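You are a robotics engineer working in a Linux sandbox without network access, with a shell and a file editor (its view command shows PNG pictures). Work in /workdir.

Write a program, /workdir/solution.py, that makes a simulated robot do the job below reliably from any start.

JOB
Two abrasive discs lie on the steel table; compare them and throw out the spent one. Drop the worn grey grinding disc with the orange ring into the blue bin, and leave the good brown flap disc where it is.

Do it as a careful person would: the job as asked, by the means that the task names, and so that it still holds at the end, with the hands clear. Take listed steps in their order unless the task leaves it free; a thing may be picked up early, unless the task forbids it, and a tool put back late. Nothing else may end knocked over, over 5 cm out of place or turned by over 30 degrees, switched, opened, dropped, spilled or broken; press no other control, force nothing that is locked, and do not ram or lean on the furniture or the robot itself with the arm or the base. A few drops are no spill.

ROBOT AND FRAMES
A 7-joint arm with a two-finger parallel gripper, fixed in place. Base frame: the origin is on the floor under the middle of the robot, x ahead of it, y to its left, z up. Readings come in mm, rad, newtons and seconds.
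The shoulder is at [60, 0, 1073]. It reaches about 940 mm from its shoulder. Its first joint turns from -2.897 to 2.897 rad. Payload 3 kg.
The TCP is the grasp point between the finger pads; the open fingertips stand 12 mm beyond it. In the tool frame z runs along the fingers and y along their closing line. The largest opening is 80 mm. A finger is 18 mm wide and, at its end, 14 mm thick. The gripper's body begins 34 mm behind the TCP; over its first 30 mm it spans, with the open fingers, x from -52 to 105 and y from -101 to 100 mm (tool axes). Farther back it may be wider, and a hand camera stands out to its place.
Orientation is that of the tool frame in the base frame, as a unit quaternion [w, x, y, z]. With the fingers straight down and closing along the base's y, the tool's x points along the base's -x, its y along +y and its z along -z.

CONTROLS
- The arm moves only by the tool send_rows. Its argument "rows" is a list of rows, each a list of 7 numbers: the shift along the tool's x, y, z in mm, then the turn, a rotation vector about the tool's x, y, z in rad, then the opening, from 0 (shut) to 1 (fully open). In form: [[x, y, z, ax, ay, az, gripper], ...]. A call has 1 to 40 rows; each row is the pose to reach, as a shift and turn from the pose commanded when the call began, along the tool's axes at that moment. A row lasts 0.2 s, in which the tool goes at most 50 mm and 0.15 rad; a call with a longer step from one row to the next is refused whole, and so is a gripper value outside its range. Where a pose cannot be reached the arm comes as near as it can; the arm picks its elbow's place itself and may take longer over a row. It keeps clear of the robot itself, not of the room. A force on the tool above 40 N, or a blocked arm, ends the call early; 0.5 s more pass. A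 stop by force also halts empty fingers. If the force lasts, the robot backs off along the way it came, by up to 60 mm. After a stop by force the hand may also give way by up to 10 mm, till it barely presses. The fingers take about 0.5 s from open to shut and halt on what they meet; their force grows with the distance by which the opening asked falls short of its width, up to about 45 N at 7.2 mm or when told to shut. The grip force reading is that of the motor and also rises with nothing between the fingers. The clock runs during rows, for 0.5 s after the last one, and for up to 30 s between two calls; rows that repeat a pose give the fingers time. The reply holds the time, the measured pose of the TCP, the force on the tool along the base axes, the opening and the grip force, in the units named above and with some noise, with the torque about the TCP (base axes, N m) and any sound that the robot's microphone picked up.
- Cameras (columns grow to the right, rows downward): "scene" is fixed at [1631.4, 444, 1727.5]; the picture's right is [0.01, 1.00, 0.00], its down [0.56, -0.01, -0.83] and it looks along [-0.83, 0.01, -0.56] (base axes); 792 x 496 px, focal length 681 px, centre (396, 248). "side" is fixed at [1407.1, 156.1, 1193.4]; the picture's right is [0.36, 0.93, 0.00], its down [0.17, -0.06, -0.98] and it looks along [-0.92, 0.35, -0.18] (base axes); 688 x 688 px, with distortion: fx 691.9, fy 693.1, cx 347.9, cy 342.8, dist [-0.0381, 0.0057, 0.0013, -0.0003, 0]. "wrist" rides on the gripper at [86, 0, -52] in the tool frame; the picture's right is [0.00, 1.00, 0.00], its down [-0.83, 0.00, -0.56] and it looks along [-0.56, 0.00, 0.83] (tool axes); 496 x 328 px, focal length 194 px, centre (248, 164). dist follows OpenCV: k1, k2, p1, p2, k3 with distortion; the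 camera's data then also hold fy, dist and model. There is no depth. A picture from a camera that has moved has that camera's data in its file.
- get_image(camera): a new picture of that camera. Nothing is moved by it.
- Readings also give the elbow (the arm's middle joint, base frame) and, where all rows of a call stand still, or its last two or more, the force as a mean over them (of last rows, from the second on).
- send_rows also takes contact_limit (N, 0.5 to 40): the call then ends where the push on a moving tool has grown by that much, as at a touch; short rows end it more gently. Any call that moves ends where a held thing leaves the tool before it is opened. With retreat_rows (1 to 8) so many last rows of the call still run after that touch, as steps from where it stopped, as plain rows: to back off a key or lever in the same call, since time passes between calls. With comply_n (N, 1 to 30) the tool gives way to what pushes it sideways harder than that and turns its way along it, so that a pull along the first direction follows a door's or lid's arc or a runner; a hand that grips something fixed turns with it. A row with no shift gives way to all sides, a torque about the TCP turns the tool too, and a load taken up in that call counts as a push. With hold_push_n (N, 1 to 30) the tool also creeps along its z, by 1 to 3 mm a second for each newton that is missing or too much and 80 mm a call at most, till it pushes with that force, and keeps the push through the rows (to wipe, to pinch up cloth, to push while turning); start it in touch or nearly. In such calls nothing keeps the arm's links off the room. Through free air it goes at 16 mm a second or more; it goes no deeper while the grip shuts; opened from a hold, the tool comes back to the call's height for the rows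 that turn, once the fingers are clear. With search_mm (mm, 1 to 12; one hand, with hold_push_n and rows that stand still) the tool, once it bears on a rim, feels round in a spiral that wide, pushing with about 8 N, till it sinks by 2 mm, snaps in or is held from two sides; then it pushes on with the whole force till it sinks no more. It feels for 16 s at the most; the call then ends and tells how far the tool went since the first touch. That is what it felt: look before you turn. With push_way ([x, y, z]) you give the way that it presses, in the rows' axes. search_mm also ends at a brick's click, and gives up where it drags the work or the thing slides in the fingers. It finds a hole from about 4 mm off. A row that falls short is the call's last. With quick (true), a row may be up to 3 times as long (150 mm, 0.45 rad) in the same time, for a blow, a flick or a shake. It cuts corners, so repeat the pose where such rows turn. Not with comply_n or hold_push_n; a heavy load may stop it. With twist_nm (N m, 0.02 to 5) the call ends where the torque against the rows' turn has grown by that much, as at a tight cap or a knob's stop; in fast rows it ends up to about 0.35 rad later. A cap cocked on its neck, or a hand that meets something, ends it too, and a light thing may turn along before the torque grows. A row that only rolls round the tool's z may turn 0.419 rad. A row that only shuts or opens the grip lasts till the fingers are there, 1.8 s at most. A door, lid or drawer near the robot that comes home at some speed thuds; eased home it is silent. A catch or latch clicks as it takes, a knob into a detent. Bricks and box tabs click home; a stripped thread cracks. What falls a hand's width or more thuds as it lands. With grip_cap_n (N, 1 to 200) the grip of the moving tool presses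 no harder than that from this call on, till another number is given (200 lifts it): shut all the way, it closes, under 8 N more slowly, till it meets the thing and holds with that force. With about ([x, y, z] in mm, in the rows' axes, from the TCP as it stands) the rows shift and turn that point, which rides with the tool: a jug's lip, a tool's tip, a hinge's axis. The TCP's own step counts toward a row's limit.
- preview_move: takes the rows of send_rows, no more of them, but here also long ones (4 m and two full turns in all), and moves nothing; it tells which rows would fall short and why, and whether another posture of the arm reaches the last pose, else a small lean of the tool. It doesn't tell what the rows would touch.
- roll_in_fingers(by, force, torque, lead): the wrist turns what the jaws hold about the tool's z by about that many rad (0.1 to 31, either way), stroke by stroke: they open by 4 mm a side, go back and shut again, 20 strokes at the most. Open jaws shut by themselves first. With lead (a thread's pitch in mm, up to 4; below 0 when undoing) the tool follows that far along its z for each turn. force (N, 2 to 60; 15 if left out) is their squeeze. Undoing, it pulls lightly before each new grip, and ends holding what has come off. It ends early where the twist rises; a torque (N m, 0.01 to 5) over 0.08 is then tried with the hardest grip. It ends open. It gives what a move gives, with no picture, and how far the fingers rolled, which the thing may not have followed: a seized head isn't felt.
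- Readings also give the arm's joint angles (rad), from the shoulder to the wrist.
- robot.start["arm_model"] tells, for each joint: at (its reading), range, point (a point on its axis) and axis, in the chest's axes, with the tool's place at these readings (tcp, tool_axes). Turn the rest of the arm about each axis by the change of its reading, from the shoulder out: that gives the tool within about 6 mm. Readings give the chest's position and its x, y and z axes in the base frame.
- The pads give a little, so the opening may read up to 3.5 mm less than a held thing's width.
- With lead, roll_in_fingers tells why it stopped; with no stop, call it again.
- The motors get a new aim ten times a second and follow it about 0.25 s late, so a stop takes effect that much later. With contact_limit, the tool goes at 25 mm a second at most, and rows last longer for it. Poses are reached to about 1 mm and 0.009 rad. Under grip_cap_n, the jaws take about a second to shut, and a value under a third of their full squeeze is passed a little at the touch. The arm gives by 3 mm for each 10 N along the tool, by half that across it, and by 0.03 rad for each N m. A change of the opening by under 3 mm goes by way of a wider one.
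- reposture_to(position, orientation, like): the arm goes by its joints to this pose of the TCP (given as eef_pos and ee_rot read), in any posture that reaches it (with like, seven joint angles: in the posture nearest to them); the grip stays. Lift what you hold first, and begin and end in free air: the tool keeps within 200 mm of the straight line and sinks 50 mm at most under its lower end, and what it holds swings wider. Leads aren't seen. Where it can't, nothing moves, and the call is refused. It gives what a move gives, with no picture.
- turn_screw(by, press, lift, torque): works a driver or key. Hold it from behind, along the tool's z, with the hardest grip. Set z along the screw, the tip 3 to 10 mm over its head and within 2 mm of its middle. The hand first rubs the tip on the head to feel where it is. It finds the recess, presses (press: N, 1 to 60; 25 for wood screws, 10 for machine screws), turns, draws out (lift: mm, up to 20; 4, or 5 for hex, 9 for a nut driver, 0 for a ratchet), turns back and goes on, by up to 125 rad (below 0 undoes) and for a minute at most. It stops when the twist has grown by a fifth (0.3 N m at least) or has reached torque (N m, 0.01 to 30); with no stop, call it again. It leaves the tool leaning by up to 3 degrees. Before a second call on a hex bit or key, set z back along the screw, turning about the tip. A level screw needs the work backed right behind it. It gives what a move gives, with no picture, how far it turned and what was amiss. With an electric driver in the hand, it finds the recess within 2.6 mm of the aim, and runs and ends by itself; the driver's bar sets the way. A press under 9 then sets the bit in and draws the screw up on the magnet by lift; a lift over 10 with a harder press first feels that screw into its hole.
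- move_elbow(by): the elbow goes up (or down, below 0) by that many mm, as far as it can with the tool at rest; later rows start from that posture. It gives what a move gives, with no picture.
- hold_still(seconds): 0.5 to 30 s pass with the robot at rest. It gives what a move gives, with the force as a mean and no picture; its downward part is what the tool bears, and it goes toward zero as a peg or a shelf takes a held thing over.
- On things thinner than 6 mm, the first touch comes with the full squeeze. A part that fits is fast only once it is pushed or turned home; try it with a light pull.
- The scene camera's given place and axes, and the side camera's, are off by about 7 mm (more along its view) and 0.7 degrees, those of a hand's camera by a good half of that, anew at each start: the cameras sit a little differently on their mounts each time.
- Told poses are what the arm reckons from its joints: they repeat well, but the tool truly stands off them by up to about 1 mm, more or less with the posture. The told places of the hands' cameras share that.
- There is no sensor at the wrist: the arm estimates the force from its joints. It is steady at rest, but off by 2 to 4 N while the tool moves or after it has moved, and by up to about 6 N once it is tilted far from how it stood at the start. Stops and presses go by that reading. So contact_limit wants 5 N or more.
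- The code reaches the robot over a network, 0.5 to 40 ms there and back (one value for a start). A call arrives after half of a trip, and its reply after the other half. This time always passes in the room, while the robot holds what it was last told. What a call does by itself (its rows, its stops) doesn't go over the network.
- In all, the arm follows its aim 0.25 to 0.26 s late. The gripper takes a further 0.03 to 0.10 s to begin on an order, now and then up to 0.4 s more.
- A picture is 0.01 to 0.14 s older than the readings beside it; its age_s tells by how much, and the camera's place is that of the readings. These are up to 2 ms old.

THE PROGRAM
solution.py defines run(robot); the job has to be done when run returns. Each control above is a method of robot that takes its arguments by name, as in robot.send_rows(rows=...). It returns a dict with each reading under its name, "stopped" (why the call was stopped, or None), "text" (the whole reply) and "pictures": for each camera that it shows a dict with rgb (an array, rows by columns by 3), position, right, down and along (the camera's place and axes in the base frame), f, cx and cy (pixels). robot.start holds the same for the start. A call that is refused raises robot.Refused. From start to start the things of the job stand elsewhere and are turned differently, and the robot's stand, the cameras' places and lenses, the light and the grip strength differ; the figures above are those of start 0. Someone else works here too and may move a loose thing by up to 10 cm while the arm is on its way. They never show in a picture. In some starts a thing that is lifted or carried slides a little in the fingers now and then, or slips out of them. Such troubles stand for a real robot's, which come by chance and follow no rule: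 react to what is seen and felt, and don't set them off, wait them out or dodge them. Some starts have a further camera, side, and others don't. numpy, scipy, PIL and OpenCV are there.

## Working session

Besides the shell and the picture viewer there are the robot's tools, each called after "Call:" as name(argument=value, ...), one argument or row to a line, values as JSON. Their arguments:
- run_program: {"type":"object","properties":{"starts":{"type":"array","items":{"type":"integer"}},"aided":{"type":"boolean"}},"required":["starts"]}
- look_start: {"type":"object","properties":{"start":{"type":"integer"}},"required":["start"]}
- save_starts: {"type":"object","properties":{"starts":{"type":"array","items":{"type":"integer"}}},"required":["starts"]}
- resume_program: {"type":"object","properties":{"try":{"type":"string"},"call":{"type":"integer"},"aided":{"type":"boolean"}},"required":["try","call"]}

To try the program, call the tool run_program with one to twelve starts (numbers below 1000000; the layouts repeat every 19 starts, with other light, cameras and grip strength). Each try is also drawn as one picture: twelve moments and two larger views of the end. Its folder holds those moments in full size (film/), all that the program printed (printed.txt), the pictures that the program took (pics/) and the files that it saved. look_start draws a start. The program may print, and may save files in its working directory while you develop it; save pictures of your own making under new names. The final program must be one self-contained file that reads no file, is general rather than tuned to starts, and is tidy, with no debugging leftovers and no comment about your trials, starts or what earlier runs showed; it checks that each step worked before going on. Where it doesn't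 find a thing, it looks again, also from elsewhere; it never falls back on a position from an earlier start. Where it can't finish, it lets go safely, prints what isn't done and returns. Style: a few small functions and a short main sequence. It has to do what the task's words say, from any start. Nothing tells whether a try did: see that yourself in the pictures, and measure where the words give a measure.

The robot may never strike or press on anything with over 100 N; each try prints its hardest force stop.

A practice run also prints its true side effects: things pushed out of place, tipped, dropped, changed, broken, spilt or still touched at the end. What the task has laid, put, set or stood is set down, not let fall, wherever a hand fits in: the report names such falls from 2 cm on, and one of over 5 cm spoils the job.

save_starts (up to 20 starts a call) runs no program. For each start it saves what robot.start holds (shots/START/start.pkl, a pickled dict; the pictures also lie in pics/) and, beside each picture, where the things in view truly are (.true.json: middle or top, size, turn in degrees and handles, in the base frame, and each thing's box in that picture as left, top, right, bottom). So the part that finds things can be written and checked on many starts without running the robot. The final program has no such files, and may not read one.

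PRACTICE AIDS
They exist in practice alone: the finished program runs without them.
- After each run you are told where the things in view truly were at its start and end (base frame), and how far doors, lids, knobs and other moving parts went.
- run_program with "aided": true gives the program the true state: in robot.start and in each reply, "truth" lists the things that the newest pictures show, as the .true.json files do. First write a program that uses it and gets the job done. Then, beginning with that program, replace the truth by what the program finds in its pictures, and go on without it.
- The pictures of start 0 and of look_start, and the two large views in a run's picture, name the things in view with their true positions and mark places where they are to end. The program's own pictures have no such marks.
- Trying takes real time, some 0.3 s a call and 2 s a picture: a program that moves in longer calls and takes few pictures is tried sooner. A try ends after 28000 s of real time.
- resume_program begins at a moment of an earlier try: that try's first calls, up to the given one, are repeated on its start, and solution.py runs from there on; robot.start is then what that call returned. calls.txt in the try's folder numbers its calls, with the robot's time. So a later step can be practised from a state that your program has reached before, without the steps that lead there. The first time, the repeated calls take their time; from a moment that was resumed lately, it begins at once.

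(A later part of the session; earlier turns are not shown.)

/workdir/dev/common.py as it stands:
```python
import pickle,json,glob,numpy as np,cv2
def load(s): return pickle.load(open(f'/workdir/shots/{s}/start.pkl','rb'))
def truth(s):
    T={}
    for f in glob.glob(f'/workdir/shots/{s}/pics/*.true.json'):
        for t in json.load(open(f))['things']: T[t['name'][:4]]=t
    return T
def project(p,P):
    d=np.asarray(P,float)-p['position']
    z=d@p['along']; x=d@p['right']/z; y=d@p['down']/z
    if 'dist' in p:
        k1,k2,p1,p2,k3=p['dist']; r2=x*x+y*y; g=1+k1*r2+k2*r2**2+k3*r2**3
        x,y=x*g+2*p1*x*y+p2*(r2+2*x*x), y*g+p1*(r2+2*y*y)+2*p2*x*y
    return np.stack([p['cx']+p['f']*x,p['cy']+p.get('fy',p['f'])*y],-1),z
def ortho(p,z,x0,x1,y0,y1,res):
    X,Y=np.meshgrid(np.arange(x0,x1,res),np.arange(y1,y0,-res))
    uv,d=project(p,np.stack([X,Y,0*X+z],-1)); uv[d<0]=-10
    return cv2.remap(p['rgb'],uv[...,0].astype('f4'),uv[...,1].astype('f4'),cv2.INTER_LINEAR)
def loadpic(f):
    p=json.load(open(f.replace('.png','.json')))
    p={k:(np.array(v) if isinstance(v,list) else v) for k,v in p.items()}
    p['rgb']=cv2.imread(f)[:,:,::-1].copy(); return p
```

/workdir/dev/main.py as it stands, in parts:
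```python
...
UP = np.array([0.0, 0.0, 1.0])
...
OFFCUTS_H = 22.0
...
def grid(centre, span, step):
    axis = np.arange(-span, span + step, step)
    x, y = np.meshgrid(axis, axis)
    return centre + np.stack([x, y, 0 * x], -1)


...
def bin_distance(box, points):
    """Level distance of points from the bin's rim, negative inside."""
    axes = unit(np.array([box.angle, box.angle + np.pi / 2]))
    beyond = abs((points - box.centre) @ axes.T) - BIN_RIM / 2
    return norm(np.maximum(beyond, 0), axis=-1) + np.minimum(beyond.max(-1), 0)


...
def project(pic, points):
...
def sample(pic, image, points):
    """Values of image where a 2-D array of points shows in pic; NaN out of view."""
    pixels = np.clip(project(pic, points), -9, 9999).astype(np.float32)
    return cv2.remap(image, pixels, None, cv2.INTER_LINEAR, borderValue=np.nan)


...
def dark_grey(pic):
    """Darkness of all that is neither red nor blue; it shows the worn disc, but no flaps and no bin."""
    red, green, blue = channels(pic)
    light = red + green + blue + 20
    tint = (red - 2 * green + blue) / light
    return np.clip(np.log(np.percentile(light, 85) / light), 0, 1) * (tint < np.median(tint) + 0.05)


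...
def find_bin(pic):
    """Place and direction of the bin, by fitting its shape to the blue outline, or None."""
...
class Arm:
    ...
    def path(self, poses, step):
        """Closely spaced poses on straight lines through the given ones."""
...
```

Call:
run_program(
  starts=[30001,30002,30003,30004,30005,30006,30007,30008,30009,30010,30011,30012],
)

```text
start 30001: the program ran to its end; ended at 78 s after 41 calls; force stops 0; side effects: none; picture: runs/019_start30001/film.png
truly, at the start (base frame, mm): worn grinding disc middle [354.0, 733.0, 805.0], turned 15.0 degrees; offcut bin middle [788.0, 335.0, 862.0], turned -107.0 degrees; four-and-a-half-inch coarse flap disc middle [716.0, 680.0, 803.0], turned -91.0 degrees
truly, at the end (base frame, mm): worn grinding disc middle [775.0, 346.0, 827.0], turned -39.0 degrees; offcut bin middle [788.0, 335.0, 862.0], turned -107.0 degrees; four-and-a-half-inch coarse flap disc middle [716.0, 680.0, 803.0], turned -91.0 degrees; plywood offcut middle [774.0, 312.0, 813.0], turned -142.0 degrees; plywood offcut middle [739.0, 366.0, 813.0], turned -87.0 degrees; plywood offcut middle [848.0, 327.0, 813.0], turned -95.0 degrees; drill spindle middle [912.0, 560.0, 862.0], turned to -0.0 degrees (shut 0.0, open 360.0); drill head speed dial middle [1135.0, 316.0, 936.0], turned to -45.0 degrees (shut -45.0, open 45.0); drill tool head middle [1075.0, 382.0, 890.0], turned -133.0 degrees; drill head rocker switch middle [1170.0, 348.0, 930.0], turned to -12.0 degrees (shut -12.0, open 12.0)
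truly, parts that move: drill spindle turns from 0 (shut) to 360 (open) degrees: -0 at the start, -0 to -0 on the way, -0 at the end; drill head speed dial turns from -45 (shut) to 45 (open) degrees: -45 at the start, -45 to -45 on the way, -45 at the end; drill head rocker switch turns from -12 (shut) to 12 (open) degrees: -12 at the start, -12 to -12 on the way, -12 at the end; pack one catch turns from 0 (shut) to 9 (open) degrees: -0 at the start, -0 to -0 on the way, -0 at the end
The worn disc is in the bin.

start 30002: the program ran to its end; ended at 91 s after 50 calls; force stops 0; side effects: none; picture: runs/019_start30002/film.png
truly, at the start (base frame, mm): worn grinding disc middle [352.0, 774.0, 805.0], turned 137.0 degrees; offcut bin middle [678.0, 329.0, 862.0], turned 101.0 degrees; four-and-a-half-inch coarse flap disc middle [534.0, 746.0, 803.0], turned -51.0 degrees
truly, at the end (base frame, mm): worn grinding disc middle [631.0, 320.0, 827.0], turned 117.0 degrees; offcut bin middle [678.0, 329.0, 862.0], turned 101.0 degrees; four-and-a-half-inch coarse flap disc middle [534.0, 746.0, 803.0], turned -51.0 degrees; plywood offcut middle [686.0, 356.0, 813.0], turned 78.0 degrees; plywood offcut middle [735.0, 324.0, 813.0], turned 121.0 degrees; drill spindle middle [841.0, 560.0, 862.0], turned to -0.0 degrees (shut 0.0, open 360.0); drill head speed dial middle [1065.0, 316.0, 936.0], turned to -45.0 degrees (shut -45.0, open 45.0); drill tool head middle [1005.0, 383.0, 890.0], turned -133.0 degrees; drill head rocker switch middle [1099.0, 348.0, 930.0], turned to -12.0 degrees (shut -12.0, open 12.0)
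truly, parts that move: drill spindle turns from 0 (shut) to 360 (open) degrees: -0 at the start, -0 to -0 on the way, -0 at the end; drill head speed dial turns from -45 (shut) to 45 (open) degrees: -45 at the start, -45 to -45 on the way, -45 at the end; drill head rocker switch turns from -12 (shut) to 12 (open) degrees: -12 at the start, -12 to -12 on the way, -12 at the end
The worn disc is in the bin.

start 30003: the program ran to its end; ended at 74 s after 41 calls; force stops 0; side effects: none; picture: runs/019_start30003/film.png
truly, at the start (base frame, mm): worn grinding disc middle [295.0, 646.0, 805.0], turned 143.0 degrees; offcut bin middle [708.0, 468.0, 862.0], turned 55.0 degrees; four-and-a-half-inch coarse flap disc middle [573.0, 661.0, 803.0], turned 51.0 degrees
truly, at the end (base frame, mm): worn grinding disc middle [675.0, 483.0, 827.0], turned 76.0 degrees; offcut bin middle [708.0, 468.0, 862.0], turned 55.0 degrees; four-and-a-half-inch coarse flap disc middle [573.0, 661.0, 803.0], turned 51.0 degrees; plywood offcut middle [734.0, 480.0, 813.0], turned 39.0 degrees; plywood offcut middle [745.0, 425.0, 813.0], turned 75.0 degrees; drill spindle middle [911.0, 490.0, 862.0], turned to -0.0 degrees (shut 0.0, open 360.0)
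truly, parts that move: drill spindle turns from 0 (shut) to 360 (open) degrees: -0 at the start, -0 to -0 on the way, -0 at the end
The worn disc is in the bin.

start 30004: the program ran to its end; ended at 302 s after 170 calls; force stops 0; side effects: none; picture: runs/019_start30004/film.png
truly, at the start (base frame, mm): worn grinding disc middle [274.0, 782.0, 805.0], turned 162.0 degrees; offcut bin middle [618.0, 373.0, 862.0], turned -154.0 degrees; four-and-a-half-inch coarse flap disc middle [581.0, 721.0, 803.0], turned 65.0 degrees; plywood offcut middle [600.0, 365.0, 813.0], turned -179.0 degrees
truly, at the end (base frame, mm): worn grinding disc middle [610.0, 406.0, 827.0], turned -92.0 degrees; offcut bin middle [618.0, 373.0, 862.0], turned -154.0 degrees; four-and-a-half-inch coarse flap disc middle [581.0, 721.0, 803.0], turned 65.0 degrees; plywood offcut middle [585.0, 370.0, 813.0], turned 171.0 degrees; plywood offcut middle [653.0, 324.0, 813.0], turned -142.0 degrees; drill spindle middle [841.0, 560.0, 862.0], turned to -0.0 degrees (shut 0.0, open 360.0); drill tool head middle [1005.0, 383.0, 890.0], turned -133.0 degrees
truly, parts that move: drill spindle turns from 0 (shut) to 360 (open) degrees: -0 at the start, -0 to -0 on the way, -0 at the end
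Looking again: the disc slipped out of the fingers.
Looking again: the disc slipped out of the fingers.
Looking again: the disc slipped out of the fingers.
Looking again: the disc slipped out of the fingers.
The worn disc is in the bin.

start 30005: the program ran to its end; ended at 109 s after 52 calls; force stops 0; side effects: none; picture: runs/019_start30005/film.png
truly, at the start (base frame, mm): worn grinding disc middle [370.0, 825.0, 805.0], turned 134.0 degrees; offcut bin middle [491.0, 600.0, 862.0], turned -124.0 degrees; four-and-a-half-inch coarse flap disc middle [643.0, 700.0, 803.0], turned -135.0 degrees
truly, at the end (base frame, mm): worn grinding disc middle [456.0, 617.0, 827.0], turned 78.0 degrees; offcut bin middle [491.0, 600.0, 862.0], turned -124.0 degrees; four-and-a-half-inch coarse flap disc middle [643.0, 700.0, 803.0], turned -135.0 degrees; plywood offcut middle [468.0, 580.0, 813.0], turned -156.0 degrees; plywood offcut middle [546.0, 574.0, 813.0], turned -112.0 degrees; plywood offcut middle [446.0, 637.0, 813.0], turned -103.0 degrees; sanding block middle [587.0, 870.0, 815.0], turned -65.0 degrees
The worn disc is in the bin.

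start 30006: the program ran to its end; ended at 73 s after 39 calls; force stops 0; side effects: none; picture: runs/019_start30006/film.png
truly, at the start (base frame, mm): worn grinding disc middle [438.0, 580.0, 805.0], turned 73.0 degrees; offcut bin middle [670.0, 419.0, 862.0], turned 117.0 degrees; four-and-a-half-inch coarse flap disc middle [634.0, 667.0, 803.0], turned 147.0 degrees
truly, at the end (base frame, mm): worn grinding disc middle [634.0, 396.0, 827.0], turned 52.0 degrees; offcut bin middle [670.0, 419.0, 862.0], turned 117.0 degrees; four-and-a-half-inch coarse flap disc middle [634.0, 667.0, 803.0], turned 147.0 degrees; plywood offcut middle [665.0, 438.0, 813.0], turned 93.0 degrees; plywood offcut middle [620.0, 382.0, 813.0], turned 128.0 degrees; plywood offcut middle [726.0, 430.0, 813.0], turned 137.0 degrees; drill spindle middle [876.0, 525.0, 862.0], turned to -0.0 degrees (shut 0.0, open 360.0); drill tool head middle [1040.0, 347.0, 890.0], turned -133.0 degrees
truly, parts that move: drill spindle turns from 0 (shut) to 360 (open) degrees: -0 at the start, -0 to -0 on the way, -0 at the end
The worn disc is in the bin.

start 30007: the program ran to its end; ended at 73 s after 39 calls; force stops 0; side effects: none; picture: runs/019_start30007/film.png
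truly, at the start (base frame, mm): worn grinding disc middle [421.0, 652.0, 805.0], turned -51.0 degrees; offcut bin middle [622.0, 418.0, 862.0], turned 154.0 degrees; four-and-a-half-inch coarse flap disc middle [608.0, 665.0, 803.0], turned -135.0 degrees; plywood offcut middle [604.0, 360.0, 813.0], turned 166.0 degrees
truly, at the end (base frame, mm): worn grinding disc middle [606.0, 377.0, 827.0], turned -29.0 degrees; offcut bin middle [622.0, 418.0, 862.0], turned 154.0 degrees; four-and-a-half-inch coarse flap disc middle [608.0, 665.0, 803.0], turned -135.0 degrees; plywood offcut middle [605.0, 431.0, 813.0], turned 130.0 degrees; plywood offcut middle [659.0, 461.0, 813.0], turned 174.0 degrees; drill spindle middle [912.0, 489.0, 862.0], turned to -0.0 degrees (shut 0.0, open 360.0)
truly, parts that move: drill spindle turns from 0 (shut) to 360 (open) degrees: -0 at the start, -0 to -0 on the way, -0 at the end
The worn disc is in the bin.

start 30008: the program ran to its end; ended at 72 s after 39 calls; force stops 0; side effects: none; picture: runs/019_start30008/film.png
truly, at the start (base frame, mm): worn grinding disc middle [338.0, 669.0, 805.0], turned 47.0 degrees; offcut bin middle [607.0, 430.0, 862.0], turned -84.0 degrees; four-and-a-half-inch coarse flap disc middle [545.0, 709.0, 803.0], turned 163.0 degrees
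truly, at the end (base frame, mm): worn grinding disc middle [560.0, 429.0, 827.0], turned 22.0 degrees; offcut bin middle [607.0, 430.0, 862.0], turned -84.0 degrees; four-and-a-half-inch coarse flap disc middle [545.0, 709.0, 803.0], turned 163.0 degrees; plywood offcut middle [591.0, 395.0, 813.0], turned -125.0 degrees; plywood offcut middle [665.0, 446.0, 813.0], turned -72.0 degrees; plywood offcut middle [538.0, 431.0, 813.0], turned -51.0 degrees; drill spindle middle [805.0, 525.0, 862.0], turned to -0.0 degrees (shut 0.0, open 360.0); drill tool head middle [969.0, 347.0, 890.0], turned -133.0 degrees
truly, parts that move: drill spindle turns from 0 (shut) to 360 (open) degrees: -0 at the start, -0 to -0 on the way, -0 at the end
The worn disc is in the bin.

start 30009: the program ran to its end; ended at 73 s after 39 calls; force stops 0; side effects: none; picture: runs/019_start30009/film.png
truly, at the start (base frame, mm): worn grinding disc middle [223.0, 762.0, 805.0], turned 25.0 degrees; offcut bin middle [577.0, 475.0, 862.0], turned -30.0 degrees; four-and-a-half-inch coarse flap disc middle [479.0, 692.0, 803.0], turned 26.0 degrees
truly, at the end (base frame, mm): worn grinding disc middle [554.0, 446.0, 827.0], turned 36.0 degrees; offcut bin middle [577.0, 475.0, 862.0], turned -30.0 degrees; four-and-a-half-inch coarse flap disc middle [479.0, 692.0, 803.0], turned 26.0 degrees; plywood offcut middle [595.0, 428.0, 813.0], turned -89.0 degrees; plywood offcut middle [598.0, 532.0, 813.0], turned -18.0 degrees; plywood offcut middle [535.0, 434.0, 813.0], turned -9.0 degrees; drill spindle middle [806.0, 525.0, 862.0], turned to -0.0 degrees (shut 0.0, open 360.0)
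truly, parts that move: drill spindle turns from 0 (shut) to 360 (open) degrees: -0 at the start, -0 to -0 on the way, -0 at the end
The worn disc is in the bin.

start 30010: the program ran to its end; ended at 77 s after 43 calls; force stops 0; side effects: none; picture: runs/019_start30010/film.png
truly, at the start (base frame, mm): worn grinding disc middle [334.0, 631.0, 805.0], turned 25.0 degrees; offcut bin middle [675.0, 336.0, 862.0], turned 96.0 degrees; four-and-a-half-inch coarse flap disc middle [707.0, 638.0, 803.0], turned -174.0 degrees
truly, at the end (base frame, mm): worn grinding disc middle [628.0, 336.0, 827.0], turned -13.0 degrees; offcut bin middle [675.0, 335.0, 862.0], turned 97.0 degrees; four-and-a-half-inch coarse flap disc middle [707.0, 638.0, 803.0], turned -174.0 degrees; plywood offcut middle [733.0, 327.0, 813.0], turned 115.0 degrees; plywood offcut middle [682.0, 371.0, 813.0], turned 73.0 degrees; drill spindle middle [841.0, 560.0, 862.0], turned to -0.0 degrees (shut 0.0, open 360.0); drill tool head middle [1005.0, 382.0, 890.0], turned -133.0 degrees
truly, parts that move: drill spindle turns from 0 (shut) to 360 (open) degrees: -0 at the start, -0 to -0 on the way, -0 at the end
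The worn disc is in the bin.

start 30011: the program ran to its end; ended at 72 s after 39 calls; force stops 0; side effects: none; picture: runs/019_start30011/film.png
truly, at the start (base frame, mm): worn grinding disc middle [379.0, 645.0, 805.0], turned -31.0 degrees; offcut bin middle [728.0, 376.0, 862.0], turned 47.0 degrees; four-and-a-half-inch coarse flap disc middle [648.0, 660.0, 803.0], turned 37.0 degrees
truly, at the end (base frame, mm): worn grinding disc middle [705.0, 408.0, 827.0], turned -129.0 degrees; offcut bin middle [727.0, 378.0, 862.0], turned 46.0 degrees; four-and-a-half-inch coarse flap disc middle [648.0, 660.0, 803.0], turned 37.0 degrees; plywood offcut middle [757.0, 328.0, 813.0], turned 66.0 degrees; plywood offcut middle [768.0, 397.0, 813.0], turned 38.0 degrees; drill spindle middle [911.0, 490.0, 862.0], turned to -0.0 degrees (shut 0.0, open 360.0); drill tool head middle [1075.0, 312.0, 890.0], turned -133.0 degrees
truly, parts that move: drill spindle turns from 0 (shut) to 360 (open) degrees: -0 at the start, -0 to -0 on the way, -0 at the end; drill head speed dial turns from -45 (shut) to 45 (open) degrees: -45 at the start, -45 to -45 on the way, -45 at the end
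The worn disc is in the bin.

start 30012: the program ran to its end; ended at 71 s after 39 calls; force stops 0; side effects: none; picture: runs/019_start30012/film.png
truly, at the start (base frame, mm): worn grinding disc middle [476.0, 582.0, 805.0], turned -20.0 degrees; offcut bin middle [736.0, 463.0, 862.0], turned 87.0 degrees; four-and-a-half-inch coarse flap disc middle [676.0, 733.0, 803.0], turned -118.0 degrees
truly, at the end (base frame, mm): worn grinding disc middle [695.0, 459.0, 825.0], turned -64.0 degrees; offcut bin middle [735.0, 463.0, 862.0], turned 87.0 degrees; four-and-a-half-inch coarse flap disc middle [676.0, 733.0, 803.0], turned -118.0 degrees; plywood offcut middle [749.0, 497.0, 813.0], turned 78.0 degrees; plywood offcut middle [648.0, 494.0, 813.0], turned 100.0 degrees; plywood offcut middle [790.0, 445.0, 813.0], turned 107.0 degrees; drill spindle middle [947.0, 525.0, 862.0], turned to -0.0 degrees (shut 0.0, open 360.0)
truly, parts that move: drill spindle turns from 0 (shut) to 360 (open) degrees: -0 at the start, -0 to -0 on the way, -0 at the end
The worn disc is in the bin.
```

View /workdir/runs/019_start30004/film.png

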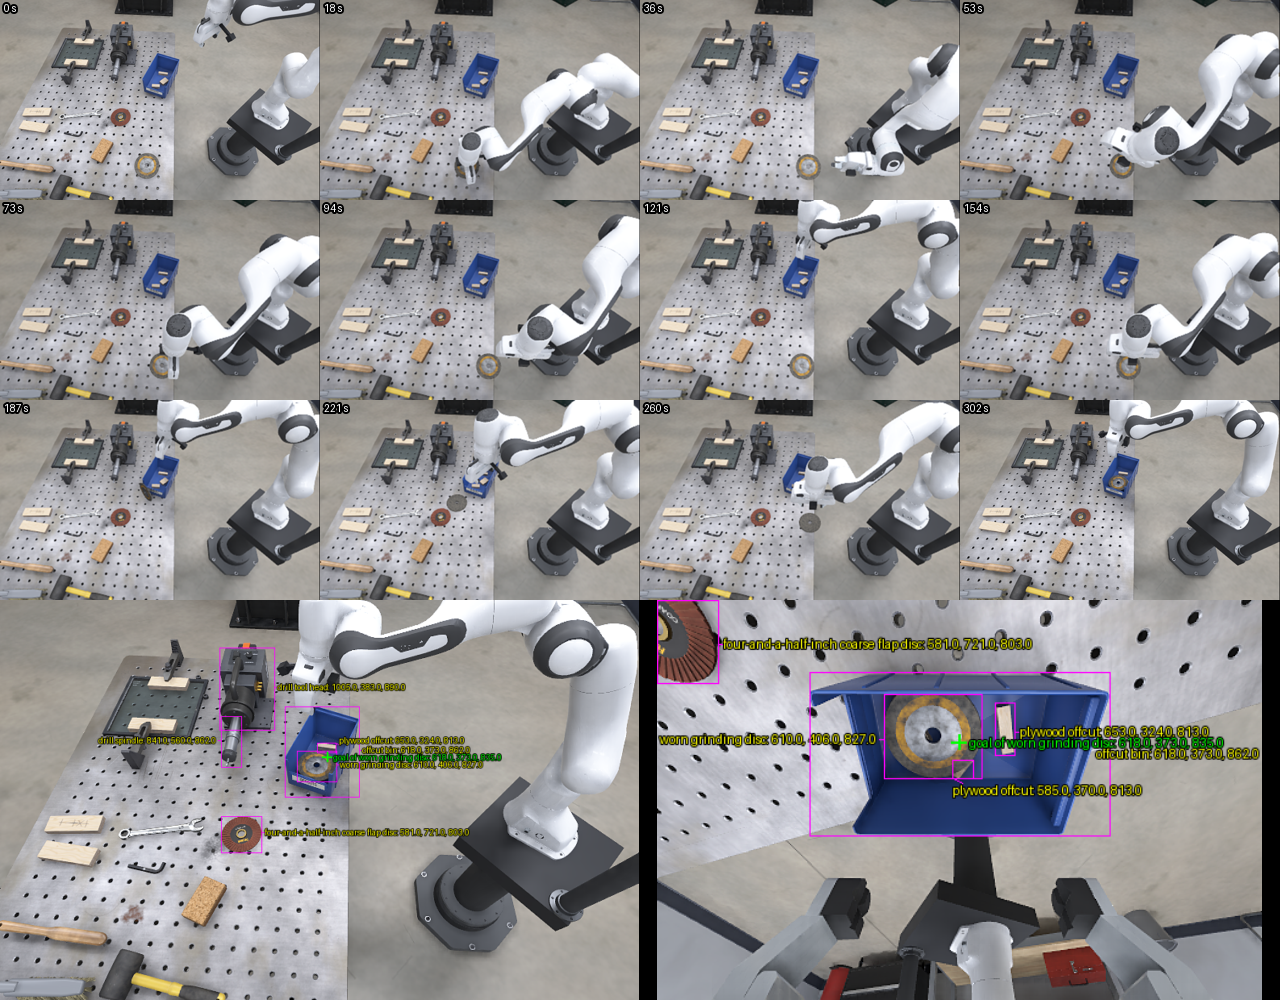

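Call:
run_program(
  starts=[30013,30014,30015,30016,30017,30018,30019,41111,52222,63333,74444,85555],
)

```text
start 30013: the program ran to its end; ended at 74 s after 39 calls; force stops 0; side effects: none; picture: runs/020_start30013/film.png
truly, at the start (base frame, mm): worn grinding disc middle [362.0, 595.0, 805.0], turned -70.0 degrees; offcut bin middle [654.0, 234.0, 862.0], turned 55.0 degrees; four-and-a-half-inch coarse flap disc middle [573.0, 629.0, 803.0], turned -135.0 degrees; plywood offcut middle [599.0, 260.0, 813.0], turned 67.0 degrees
truly, at the end (base frame, mm): worn grinding disc middle [617.0, 254.0, 827.0], turned -148.0 degrees; offcut bin middle [654.0, 234.0, 862.0], turned 55.0 degrees; four-and-a-half-inch coarse flap disc middle [573.0, 629.0, 803.0], turned -135.0 degrees; plywood offcut middle [672.0, 248.0, 813.0], turned 30.0 degrees; plywood offcut middle [690.0, 190.0, 813.0], turned 75.0 degrees; plywood offcut middle [599.0, 261.0, 813.0], turned 67.0 degrees; drill spindle middle [876.0, 454.0, 862.0], turned to -0.0 degrees (shut 0.0, open 360.0)
truly, parts that move: drill spindle turns from 0 (shut) to 360 (open) degrees: -0 at the start, -0 to -0 on the way, -0 at the end
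The worn disc is in the bin.

start 30014: the program ran to its end; ended at 75 s after 39 calls; force stops 0; side effects: none; picture: runs/020_start30014/film.png
truly, at the start (base frame, mm): worn grinding disc middle [352.0, 724.0, 805.0], turned 95.0 degrees; offcut bin middle [707.0, 376.0, 862.0], turned -137.0 degrees; four-and-a-half-inch coarse flap disc middle [579.0, 746.0, 803.0], turned -163.0 degrees
truly, at the end (base frame, mm): worn grinding disc middle [688.0, 400.0, 827.0], turned 21.0 degrees; offcut bin middle [707.0, 376.0, 862.0], turned -137.0 degrees; four-and-a-half-inch coarse flap disc middle [579.0, 746.0, 803.0], turned -163.0 degrees; plywood offcut middle [692.0, 362.0, 813.0], turned -163.0 degrees; plywood offcut middle [673.0, 427.0, 813.0], turned -113.0 degrees; plywood offcut middle [755.0, 339.0, 813.0], turned -125.0 degrees; drill spindle middle [841.0, 560.0, 862.0], turned to -0.0 degrees (shut 0.0, open 360.0); drill tool head middle [1005.0, 382.0, 890.0], turned -133.0 degrees; drill head speed dial middle [1065.0, 316.0, 936.0], turned to -45.0 degrees (shut -45.0, open 45.0); drill head rocker switch middle [1100.0, 348.0, 930.0], turned to -12.0 degrees (shut -12.0, open 12.0)
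truly, parts that move: drill spindle turns from 0 (shut) to 360 (open) degrees: -0 at the start, -0 to -0 on the way, -0 at the end; drill head speed dial turns from -45 (shut) to 45 (open) degrees: -45 at the start, -45 to -45 on the way, -45 at the end; drill head rocker switch turns from -12 (shut) to 12 (open) degrees: -12 at the start, -12 to -12 on the way, -12 at the end
The worn disc is in the bin.

start 30015: the program ran to its end; ended at 72 s after 39 calls; force stops 0; side effects: none; picture: runs/020_start30015/film.png
truly, at the start (base frame, mm): worn grinding disc middle [322.0, 717.0, 805.0], turned -18.0 degrees; offcut bin middle [581.0, 489.0, 862.0], turned 147.0 degrees; four-and-a-half-inch coarse flap disc middle [578.0, 734.0, 803.0], turned 51.0 degrees
truly, at the end (base frame, mm): worn grinding disc middle [557.0, 458.0, 825.0], turned 1.0 degrees; offcut bin middle [581.0, 488.0, 862.0], turned 147.0 degrees; four-and-a-half-inch coarse flap disc middle [578.0, 734.0, 803.0], turned 51.0 degrees; plywood offcut middle [624.0, 527.0, 813.0], turned 167.0 degrees; plywood offcut middle [551.0, 533.0, 813.0], turned 139.0 degrees; drill spindle middle [876.0, 525.0, 862.0], turned to -0.0 degrees (shut 0.0, open 360.0)
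truly, parts that move: drill spindle turns from 0 (shut) to 360 (open) degrees: -0 at the start, -0 to -0 on the way, -0 at the end
The worn disc is in the bin.

start 30016: the program ran to its end; ended at 76 s after 43 calls; force stops 0; side effects: none; picture: runs/020_start30016/film.png
truly, at the start (base frame, mm): worn grinding disc middle [436.0, 586.0, 805.0], turned 117.0 degrees; offcut bin middle [682.0, 529.0, 862.0], turned 141.0 degrees; four-and-a-half-inch coarse flap disc middle [584.0, 719.0, 803.0], turned -177.0 degrees
truly, at the end (base frame, mm): worn grinding disc middle [649.0, 489.0, 822.0], turned 107.0 degrees; offcut bin middle [681.0, 527.0, 862.0], turned 142.0 degrees; four-and-a-half-inch coarse flap disc middle [584.0, 719.0, 803.0], turned -177.0 degrees; plywood offcut middle [727.0, 562.0, 813.0], turned 162.0 degrees; plywood offcut middle [681.0, 587.0, 813.0], turned 61.0 degrees; drill spindle middle [876.0, 525.0, 862.0], turned to -0.0 degrees (shut 0.0, open 360.0)
truly, parts that move: drill spindle turns from 0 (shut) to 360 (open) degrees: -0 at the start, -0 to -0 on the way, -0 at the end
The worn disc is in the bin.

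start 30017: the program ran to its end; ended at 115 s after 58 calls; force stops 0; side effects: none; picture: runs/020_start30017/film.png
truly, at the start (base frame, mm): worn grinding disc middle [607.0, 576.0, 805.0], turned -29.0 degrees; offcut bin middle [715.0, 448.0, 862.0], turned -44.0 degrees; four-and-a-half-inch coarse flap disc middle [573.0, 771.0, 803.0], turned -135.0 degrees
truly, at the end (base frame, mm): worn grinding disc middle [689.0, 410.0, 827.0], turned 11.0 degrees; offcut bin middle [715.0, 447.0, 862.0], turned -44.0 degrees; four-and-a-half-inch coarse flap disc middle [573.0, 771.0, 803.0], turned -135.0 degrees; plywood offcut middle [727.0, 433.0, 813.0], turned -70.0 degrees; plywood offcut middle [660.0, 418.0, 813.0], turned -20.0 degrees; plywood offcut middle [750.0, 497.0, 813.0], turned -32.0 degrees; drill spindle middle [876.0, 596.0, 862.0], turned to -0.0 degrees (shut 0.0, open 360.0); drill tool head middle [1040.0, 418.0, 890.0], turned -133.0 degrees; drill head speed dial middle [1100.0, 351.0, 936.0], turned to -45.0 degrees (shut -45.0, open 45.0)
truly, parts that move: drill spindle turns from 0 (shut) to 360 (open) degrees: -0 at the start, -0 to -0 on the way, -0 at the end; drill head speed dial turns from -45 (shut) to 45 (open) degrees: -45 at the start, -45 to -45 on the way, -45 at the end; drill head rocker switch turns from -12 (shut) to 12 (open) degrees: -12 at the start, -12 to -12 on the way, -12 at the end
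Looking again: the disc slipped out of the fingers.
The worn disc is in the bin.

start 30018: the program ran to its end; ended at 79 s after 43 calls; force stops 0; side effects: none; picture: runs/020_start30018/film.png
truly, at the start (base frame, mm): worn grinding disc middle [467.0, 636.0, 805.0], turned 155.0 degrees; offcut bin middle [655.0, 410.0, 862.0], turned 73.0 degrees; four-and-a-half-inch coarse flap disc middle [674.0, 678.0, 803.0], turned 139.0 degrees
truly, at the end (base frame, mm): worn grinding disc middle [618.0, 429.0, 827.0], turned 88.0 degrees; offcut bin middle [655.0, 410.0, 862.0], turned 73.0 degrees; four-and-a-half-inch coarse flap disc middle [674.0, 678.0, 803.0], turned 139.0 degrees; plywood offcut middle [673.0, 429.0, 813.0], turned 51.0 degrees; plywood offcut middle [703.0, 380.0, 813.0], turned 93.0 degrees; plywood offcut middle [592.0, 422.0, 813.0], turned 84.0 degrees; drill spindle middle [841.0, 560.0, 862.0], turned to -0.0 degrees (shut 0.0, open 360.0); drill tool head middle [1005.0, 383.0, 890.0], turned -133.0 degrees; drill head speed dial middle [1065.0, 316.0, 936.0], turned to -45.0 degrees (shut -45.0, open 45.0)
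truly, parts that move: drill spindle turns from 0 (shut) to 360 (open) degrees: -0 at the start, -0 to -0 on the way, -0 at the end; drill head speed dial turns from -45 (shut) to 45 (open) degrees: -45 at the start, -45 to -45 on the way, -45 at the end
The worn disc is in the bin.

start 30019: the program ran to its end; ended at 74 s after 41 calls; force stops 0; side effects: none; picture: runs/020_start30019/film.png
truly, at the start (base frame, mm): worn grinding disc middle [373.0, 652.0, 805.0], turned -120.0 degrees; offcut bin middle [601.0, 506.0, 862.0], turned -124.0 degrees; four-and-a-half-inch coarse flap disc middle [849.0, 725.0, 803.0], turned -107.0 degrees
truly, at the end (base frame, mm): worn grinding disc middle [589.0, 520.0, 827.0], turned 161.0 degrees; offcut bin middle [601.0, 506.0, 862.0], turned -124.0 degrees; four-and-a-half-inch coarse flap disc middle [849.0, 725.0, 803.0], turned -107.0 degrees; plywood offcut middle [656.0, 481.0, 813.0], turned -112.0 degrees; drill spindle middle [911.0, 560.0, 862.0], turned to -0.0 degrees (shut 0.0, open 360.0)
truly, parts that move: drill spindle turns from 0 (shut) to 360 (open) degrees: -0 at the start, -0 to -0 on the way, -0 at the end
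The worn disc is in the bin.

start 41111: the program ran to its end; ended at 73 s after 39 calls; force stops 0; side effects: none; picture: runs/020_start41111/film.png
truly, at the start (base frame, mm): worn grinding disc middle [322.0, 717.0, 805.0], turned -18.0 degrees; offcut bin middle [581.0, 489.0, 862.0], turned 147.0 degrees; four-and-a-half-inch coarse flap disc middle [578.0, 734.0, 803.0], turned 51.0 degrees
truly, at the end (base frame, mm): worn grinding disc middle [561.0, 450.0, 824.0], turned 8.0 degrees; offcut bin middle [582.0, 489.0, 862.0], turned 147.0 degrees; four-and-a-half-inch coarse flap disc middle [578.0, 734.0, 803.0], turned 51.0 degrees; plywood offcut middle [625.0, 528.0, 813.0], turned 165.0 degrees; plywood offcut middle [558.0, 515.0, 813.0], turned 130.0 degrees; plywood offcut middle [503.0, 429.0, 813.0], turned 150.0 degrees; drill spindle middle [876.0, 525.0, 862.0], turned to -0.0 degrees (shut 0.0, open 360.0)
truly, parts that move: drill spindle turns from 0 (shut) to 360 (open) degrees: -0 at the start, -0 to -0 on the way, -0 at the end
The worn disc is in the bin.

start 52222: the program ran to its end; ended at 67 s after 38 calls; force stops 0; side effects: none; picture: runs/020_start52222/film.png
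truly, at the start (base frame, mm): worn grinding disc middle [379.0, 645.0, 805.0], turned -31.0 degrees; offcut bin middle [728.0, 376.0, 862.0], turned 47.0 degrees; four-and-a-half-inch coarse flap disc middle [648.0, 660.0, 803.0], turned 37.0 degrees
truly, at the end (base frame, mm): worn grinding disc middle [616.0, 506.0, 805.0], turned 130.0 degrees; offcut bin middle [735.0, 371.0, 862.0], turned 47.0 degrees; four-and-a-half-inch coarse flap disc middle [648.0, 660.0, 803.0], turned 37.0 degrees; plywood offcut middle [747.0, 387.0, 813.0], turned 22.0 degrees; plywood offcut middle [683.0, 406.0, 813.0], turned 59.0 degrees; plywood offcut middle [763.0, 323.0, 813.0], turned 66.0 degrees; drill spindle middle [912.0, 489.0, 862.0], turned to -0.0 degrees (shut 0.0, open 360.0); drill tool head middle [1075.0, 312.0, 890.0], turned -133.0 degrees
truly, parts that move: drill spindle turns from 0 (shut) to 360 (open) degrees: -0 at the start, -0 to -0 on the way, -0 at the end
Looking again: the disc slipped out of the fingers.
The worn disc is in the bin.

start 63333: the program ran to its end; ended at 80 s after 43 calls; force stops 0; side effects: none; picture: runs/020_start63333/film.png
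truly, at the start (base frame, mm): worn grinding disc middle [421.0, 652.0, 805.0], turned -51.0 degrees; offcut bin middle [621.0, 418.0, 862.0], turned 154.0 degrees; four-and-a-half-inch coarse flap disc middle [608.0, 665.0, 803.0], turned -135.0 degrees
truly, at the end (base frame, mm): worn grinding disc middle [609.0, 377.0, 827.0], turned -31.0 degrees; offcut bin middle [621.0, 418.0, 862.0], turned 154.0 degrees; four-and-a-half-inch coarse flap disc middle [608.0, 665.0, 803.0], turned -135.0 degrees; plywood offcut middle [605.0, 431.0, 813.0], turned 130.0 degrees; plywood offcut middle [659.0, 461.0, 813.0], turned 174.0 degrees; drill spindle middle [911.0, 490.0, 862.0], turned to -0.0 degrees (shut 0.0, open 360.0)
truly, parts that move: drill spindle turns from 0 (shut) to 360 (open) degrees: -0 at the start, -0 to -0 on the way, -0 at the end
The worn disc is in the bin.

start 74444: the program ran to its end; ended at 70 s after 39 calls; force stops 0; side effects: none; picture: runs/020_start74444/film.png
truly, at the start (base frame, mm): worn grinding disc middle [295.0, 646.0, 805.0], turned 143.0 degrees; offcut bin middle [709.0, 468.0, 862.0], turned 55.0 degrees; four-and-a-half-inch coarse flap disc middle [573.0, 660.0, 803.0], turned 51.0 degrees
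truly, at the end (base frame, mm): worn grinding disc middle [670.0, 487.0, 827.0], turned 75.0 degrees; offcut bin middle [709.0, 468.0, 862.0], turned 55.0 degrees; four-and-a-half-inch coarse flap disc middle [573.0, 660.0, 803.0], turned 51.0 degrees; plywood offcut middle [734.0, 476.0, 813.0], turned 35.0 degrees; plywood offcut middle [746.0, 424.0, 813.0], turned 74.0 degrees; drill spindle middle [912.0, 489.0, 862.0], turned to -0.0 degrees (shut 0.0, open 360.0)
truly, parts that move: drill spindle turns from 0 (shut) to 360 (open) degrees: -0 at the start, -0 to -0 on the way, -0 at the end
The worn disc is in the bin.

start 85555: the program ran to its end; ended at 184 s after 106 calls; force stops 0; side effects: none; picture: runs/020_start85555/film.png
truly, at the start (base frame, mm): worn grinding disc middle [467.0, 636.0, 805.0], turned 155.0 degrees; offcut bin middle [655.0, 410.0, 862.0], turned 73.0 degrees; four-and-a-half-inch coarse flap disc middle [674.0, 678.0, 803.0], turned 139.0 degrees
truly, at the end (base frame, mm): worn grinding disc middle [615.0, 416.0, 827.0], turned 150.0 degrees; offcut bin middle [655.0, 410.0, 862.0], turned 73.0 degrees; four-and-a-half-inch coarse flap disc middle [674.0, 678.0, 803.0], turned 139.0 degrees; plywood offcut middle [675.0, 429.0, 813.0], turned 53.0 degrees; plywood offcut middle [703.0, 380.0, 813.0], turned 93.0 degrees; drill spindle middle [841.0, 560.0, 862.0], turned to -0.0 degrees (shut 0.0, open 360.0); drill tool head middle [1005.0, 383.0, 890.0], turned -133.0 degrees; drill head speed dial middle [1065.0, 316.0, 936.0], turned to -45.0 degrees (shut -45.0, open 45.0)
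truly, parts that move: drill spindle turns from 0 (shut) to 360 (open) degrees: -0 at the start, -0 to -0 on the way, -0 at the end; drill head speed dial turns from -45 (shut) to 45 (open) degrees: -45 at the start, -45 to -45 on the way, -45 at the end
Looking again: the disc slipped out of the fingers.
Looking again: the disc slipped out of the fingers.
The worn disc is in the bin.
```

```bash
cd /workdir; ls runs/020_start52222/pics/*.png | tail -4; tail -14 runs/020_start52222/calls.txt; python3 - <<'E'
import sys,glob; sys.path.insert(0,'dev')
from common import *
from main import *
ps=sorted(glob.glob('runs/020_start52222/pics/*_wrist.png'))[-2:]
ims=[]
for p in ps:
    pic=loadpic(p); box=find_bin(pic); print(p,box)
    im=pic['rgb'][:,:,::-1].copy()
    if box:
        points = grid(box.centre + OFFCUTS_H * UP, 120, 2.0)
        dark = (sample(pic, dark_grey(pic), points) > 0.4) & (bin_distance(box, points) < -12)
        print(dark.sum()*4)
        for u in project(pic,points[dark]): im[int(u[1]),int(u[0])]=(0,0,255)
    ims.append(cv2.resize(im,None,fx=1.8,fy=1.8))
cv2.imwrite('dev/o.png',np.hstack(ims))
E
```

```text
runs/020_start52222/pics/027_wrist.png
runs/020_start52222/pics/031_wrist.png
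runs/020_start52222/pics/045_wrist.png
runs/020_start52222/pics/048_wrist.png
25 40.3 s get_image
26 42.1 s send_rows
27 45.2 s send_rows
28 46.7 s send_rows
29 48.0 s send_rows
30 53.4 s send_rows
31 56.7 s send_rows
32 58.2 s send_rows
33 60.7 s send_rows
34 61.7 s send_rows
35 64.1 s reposture_to
36 64.1 s get_image
37 67.2 s send_rows
38 67.2 s get_image
runs/020_start52222/pics/045_wrist.png Bin(centre=array([734.9900516 , 367.96353888, 800.        ]), angle=np.float64(-0.7471922708012242))
12
runs/020_start52222/pics/048_wrist.png Bin(centre=array([738.17391384, 367.7470019 , 800.        ]), angle=np.float64(2.3954163547112386))
2296
```

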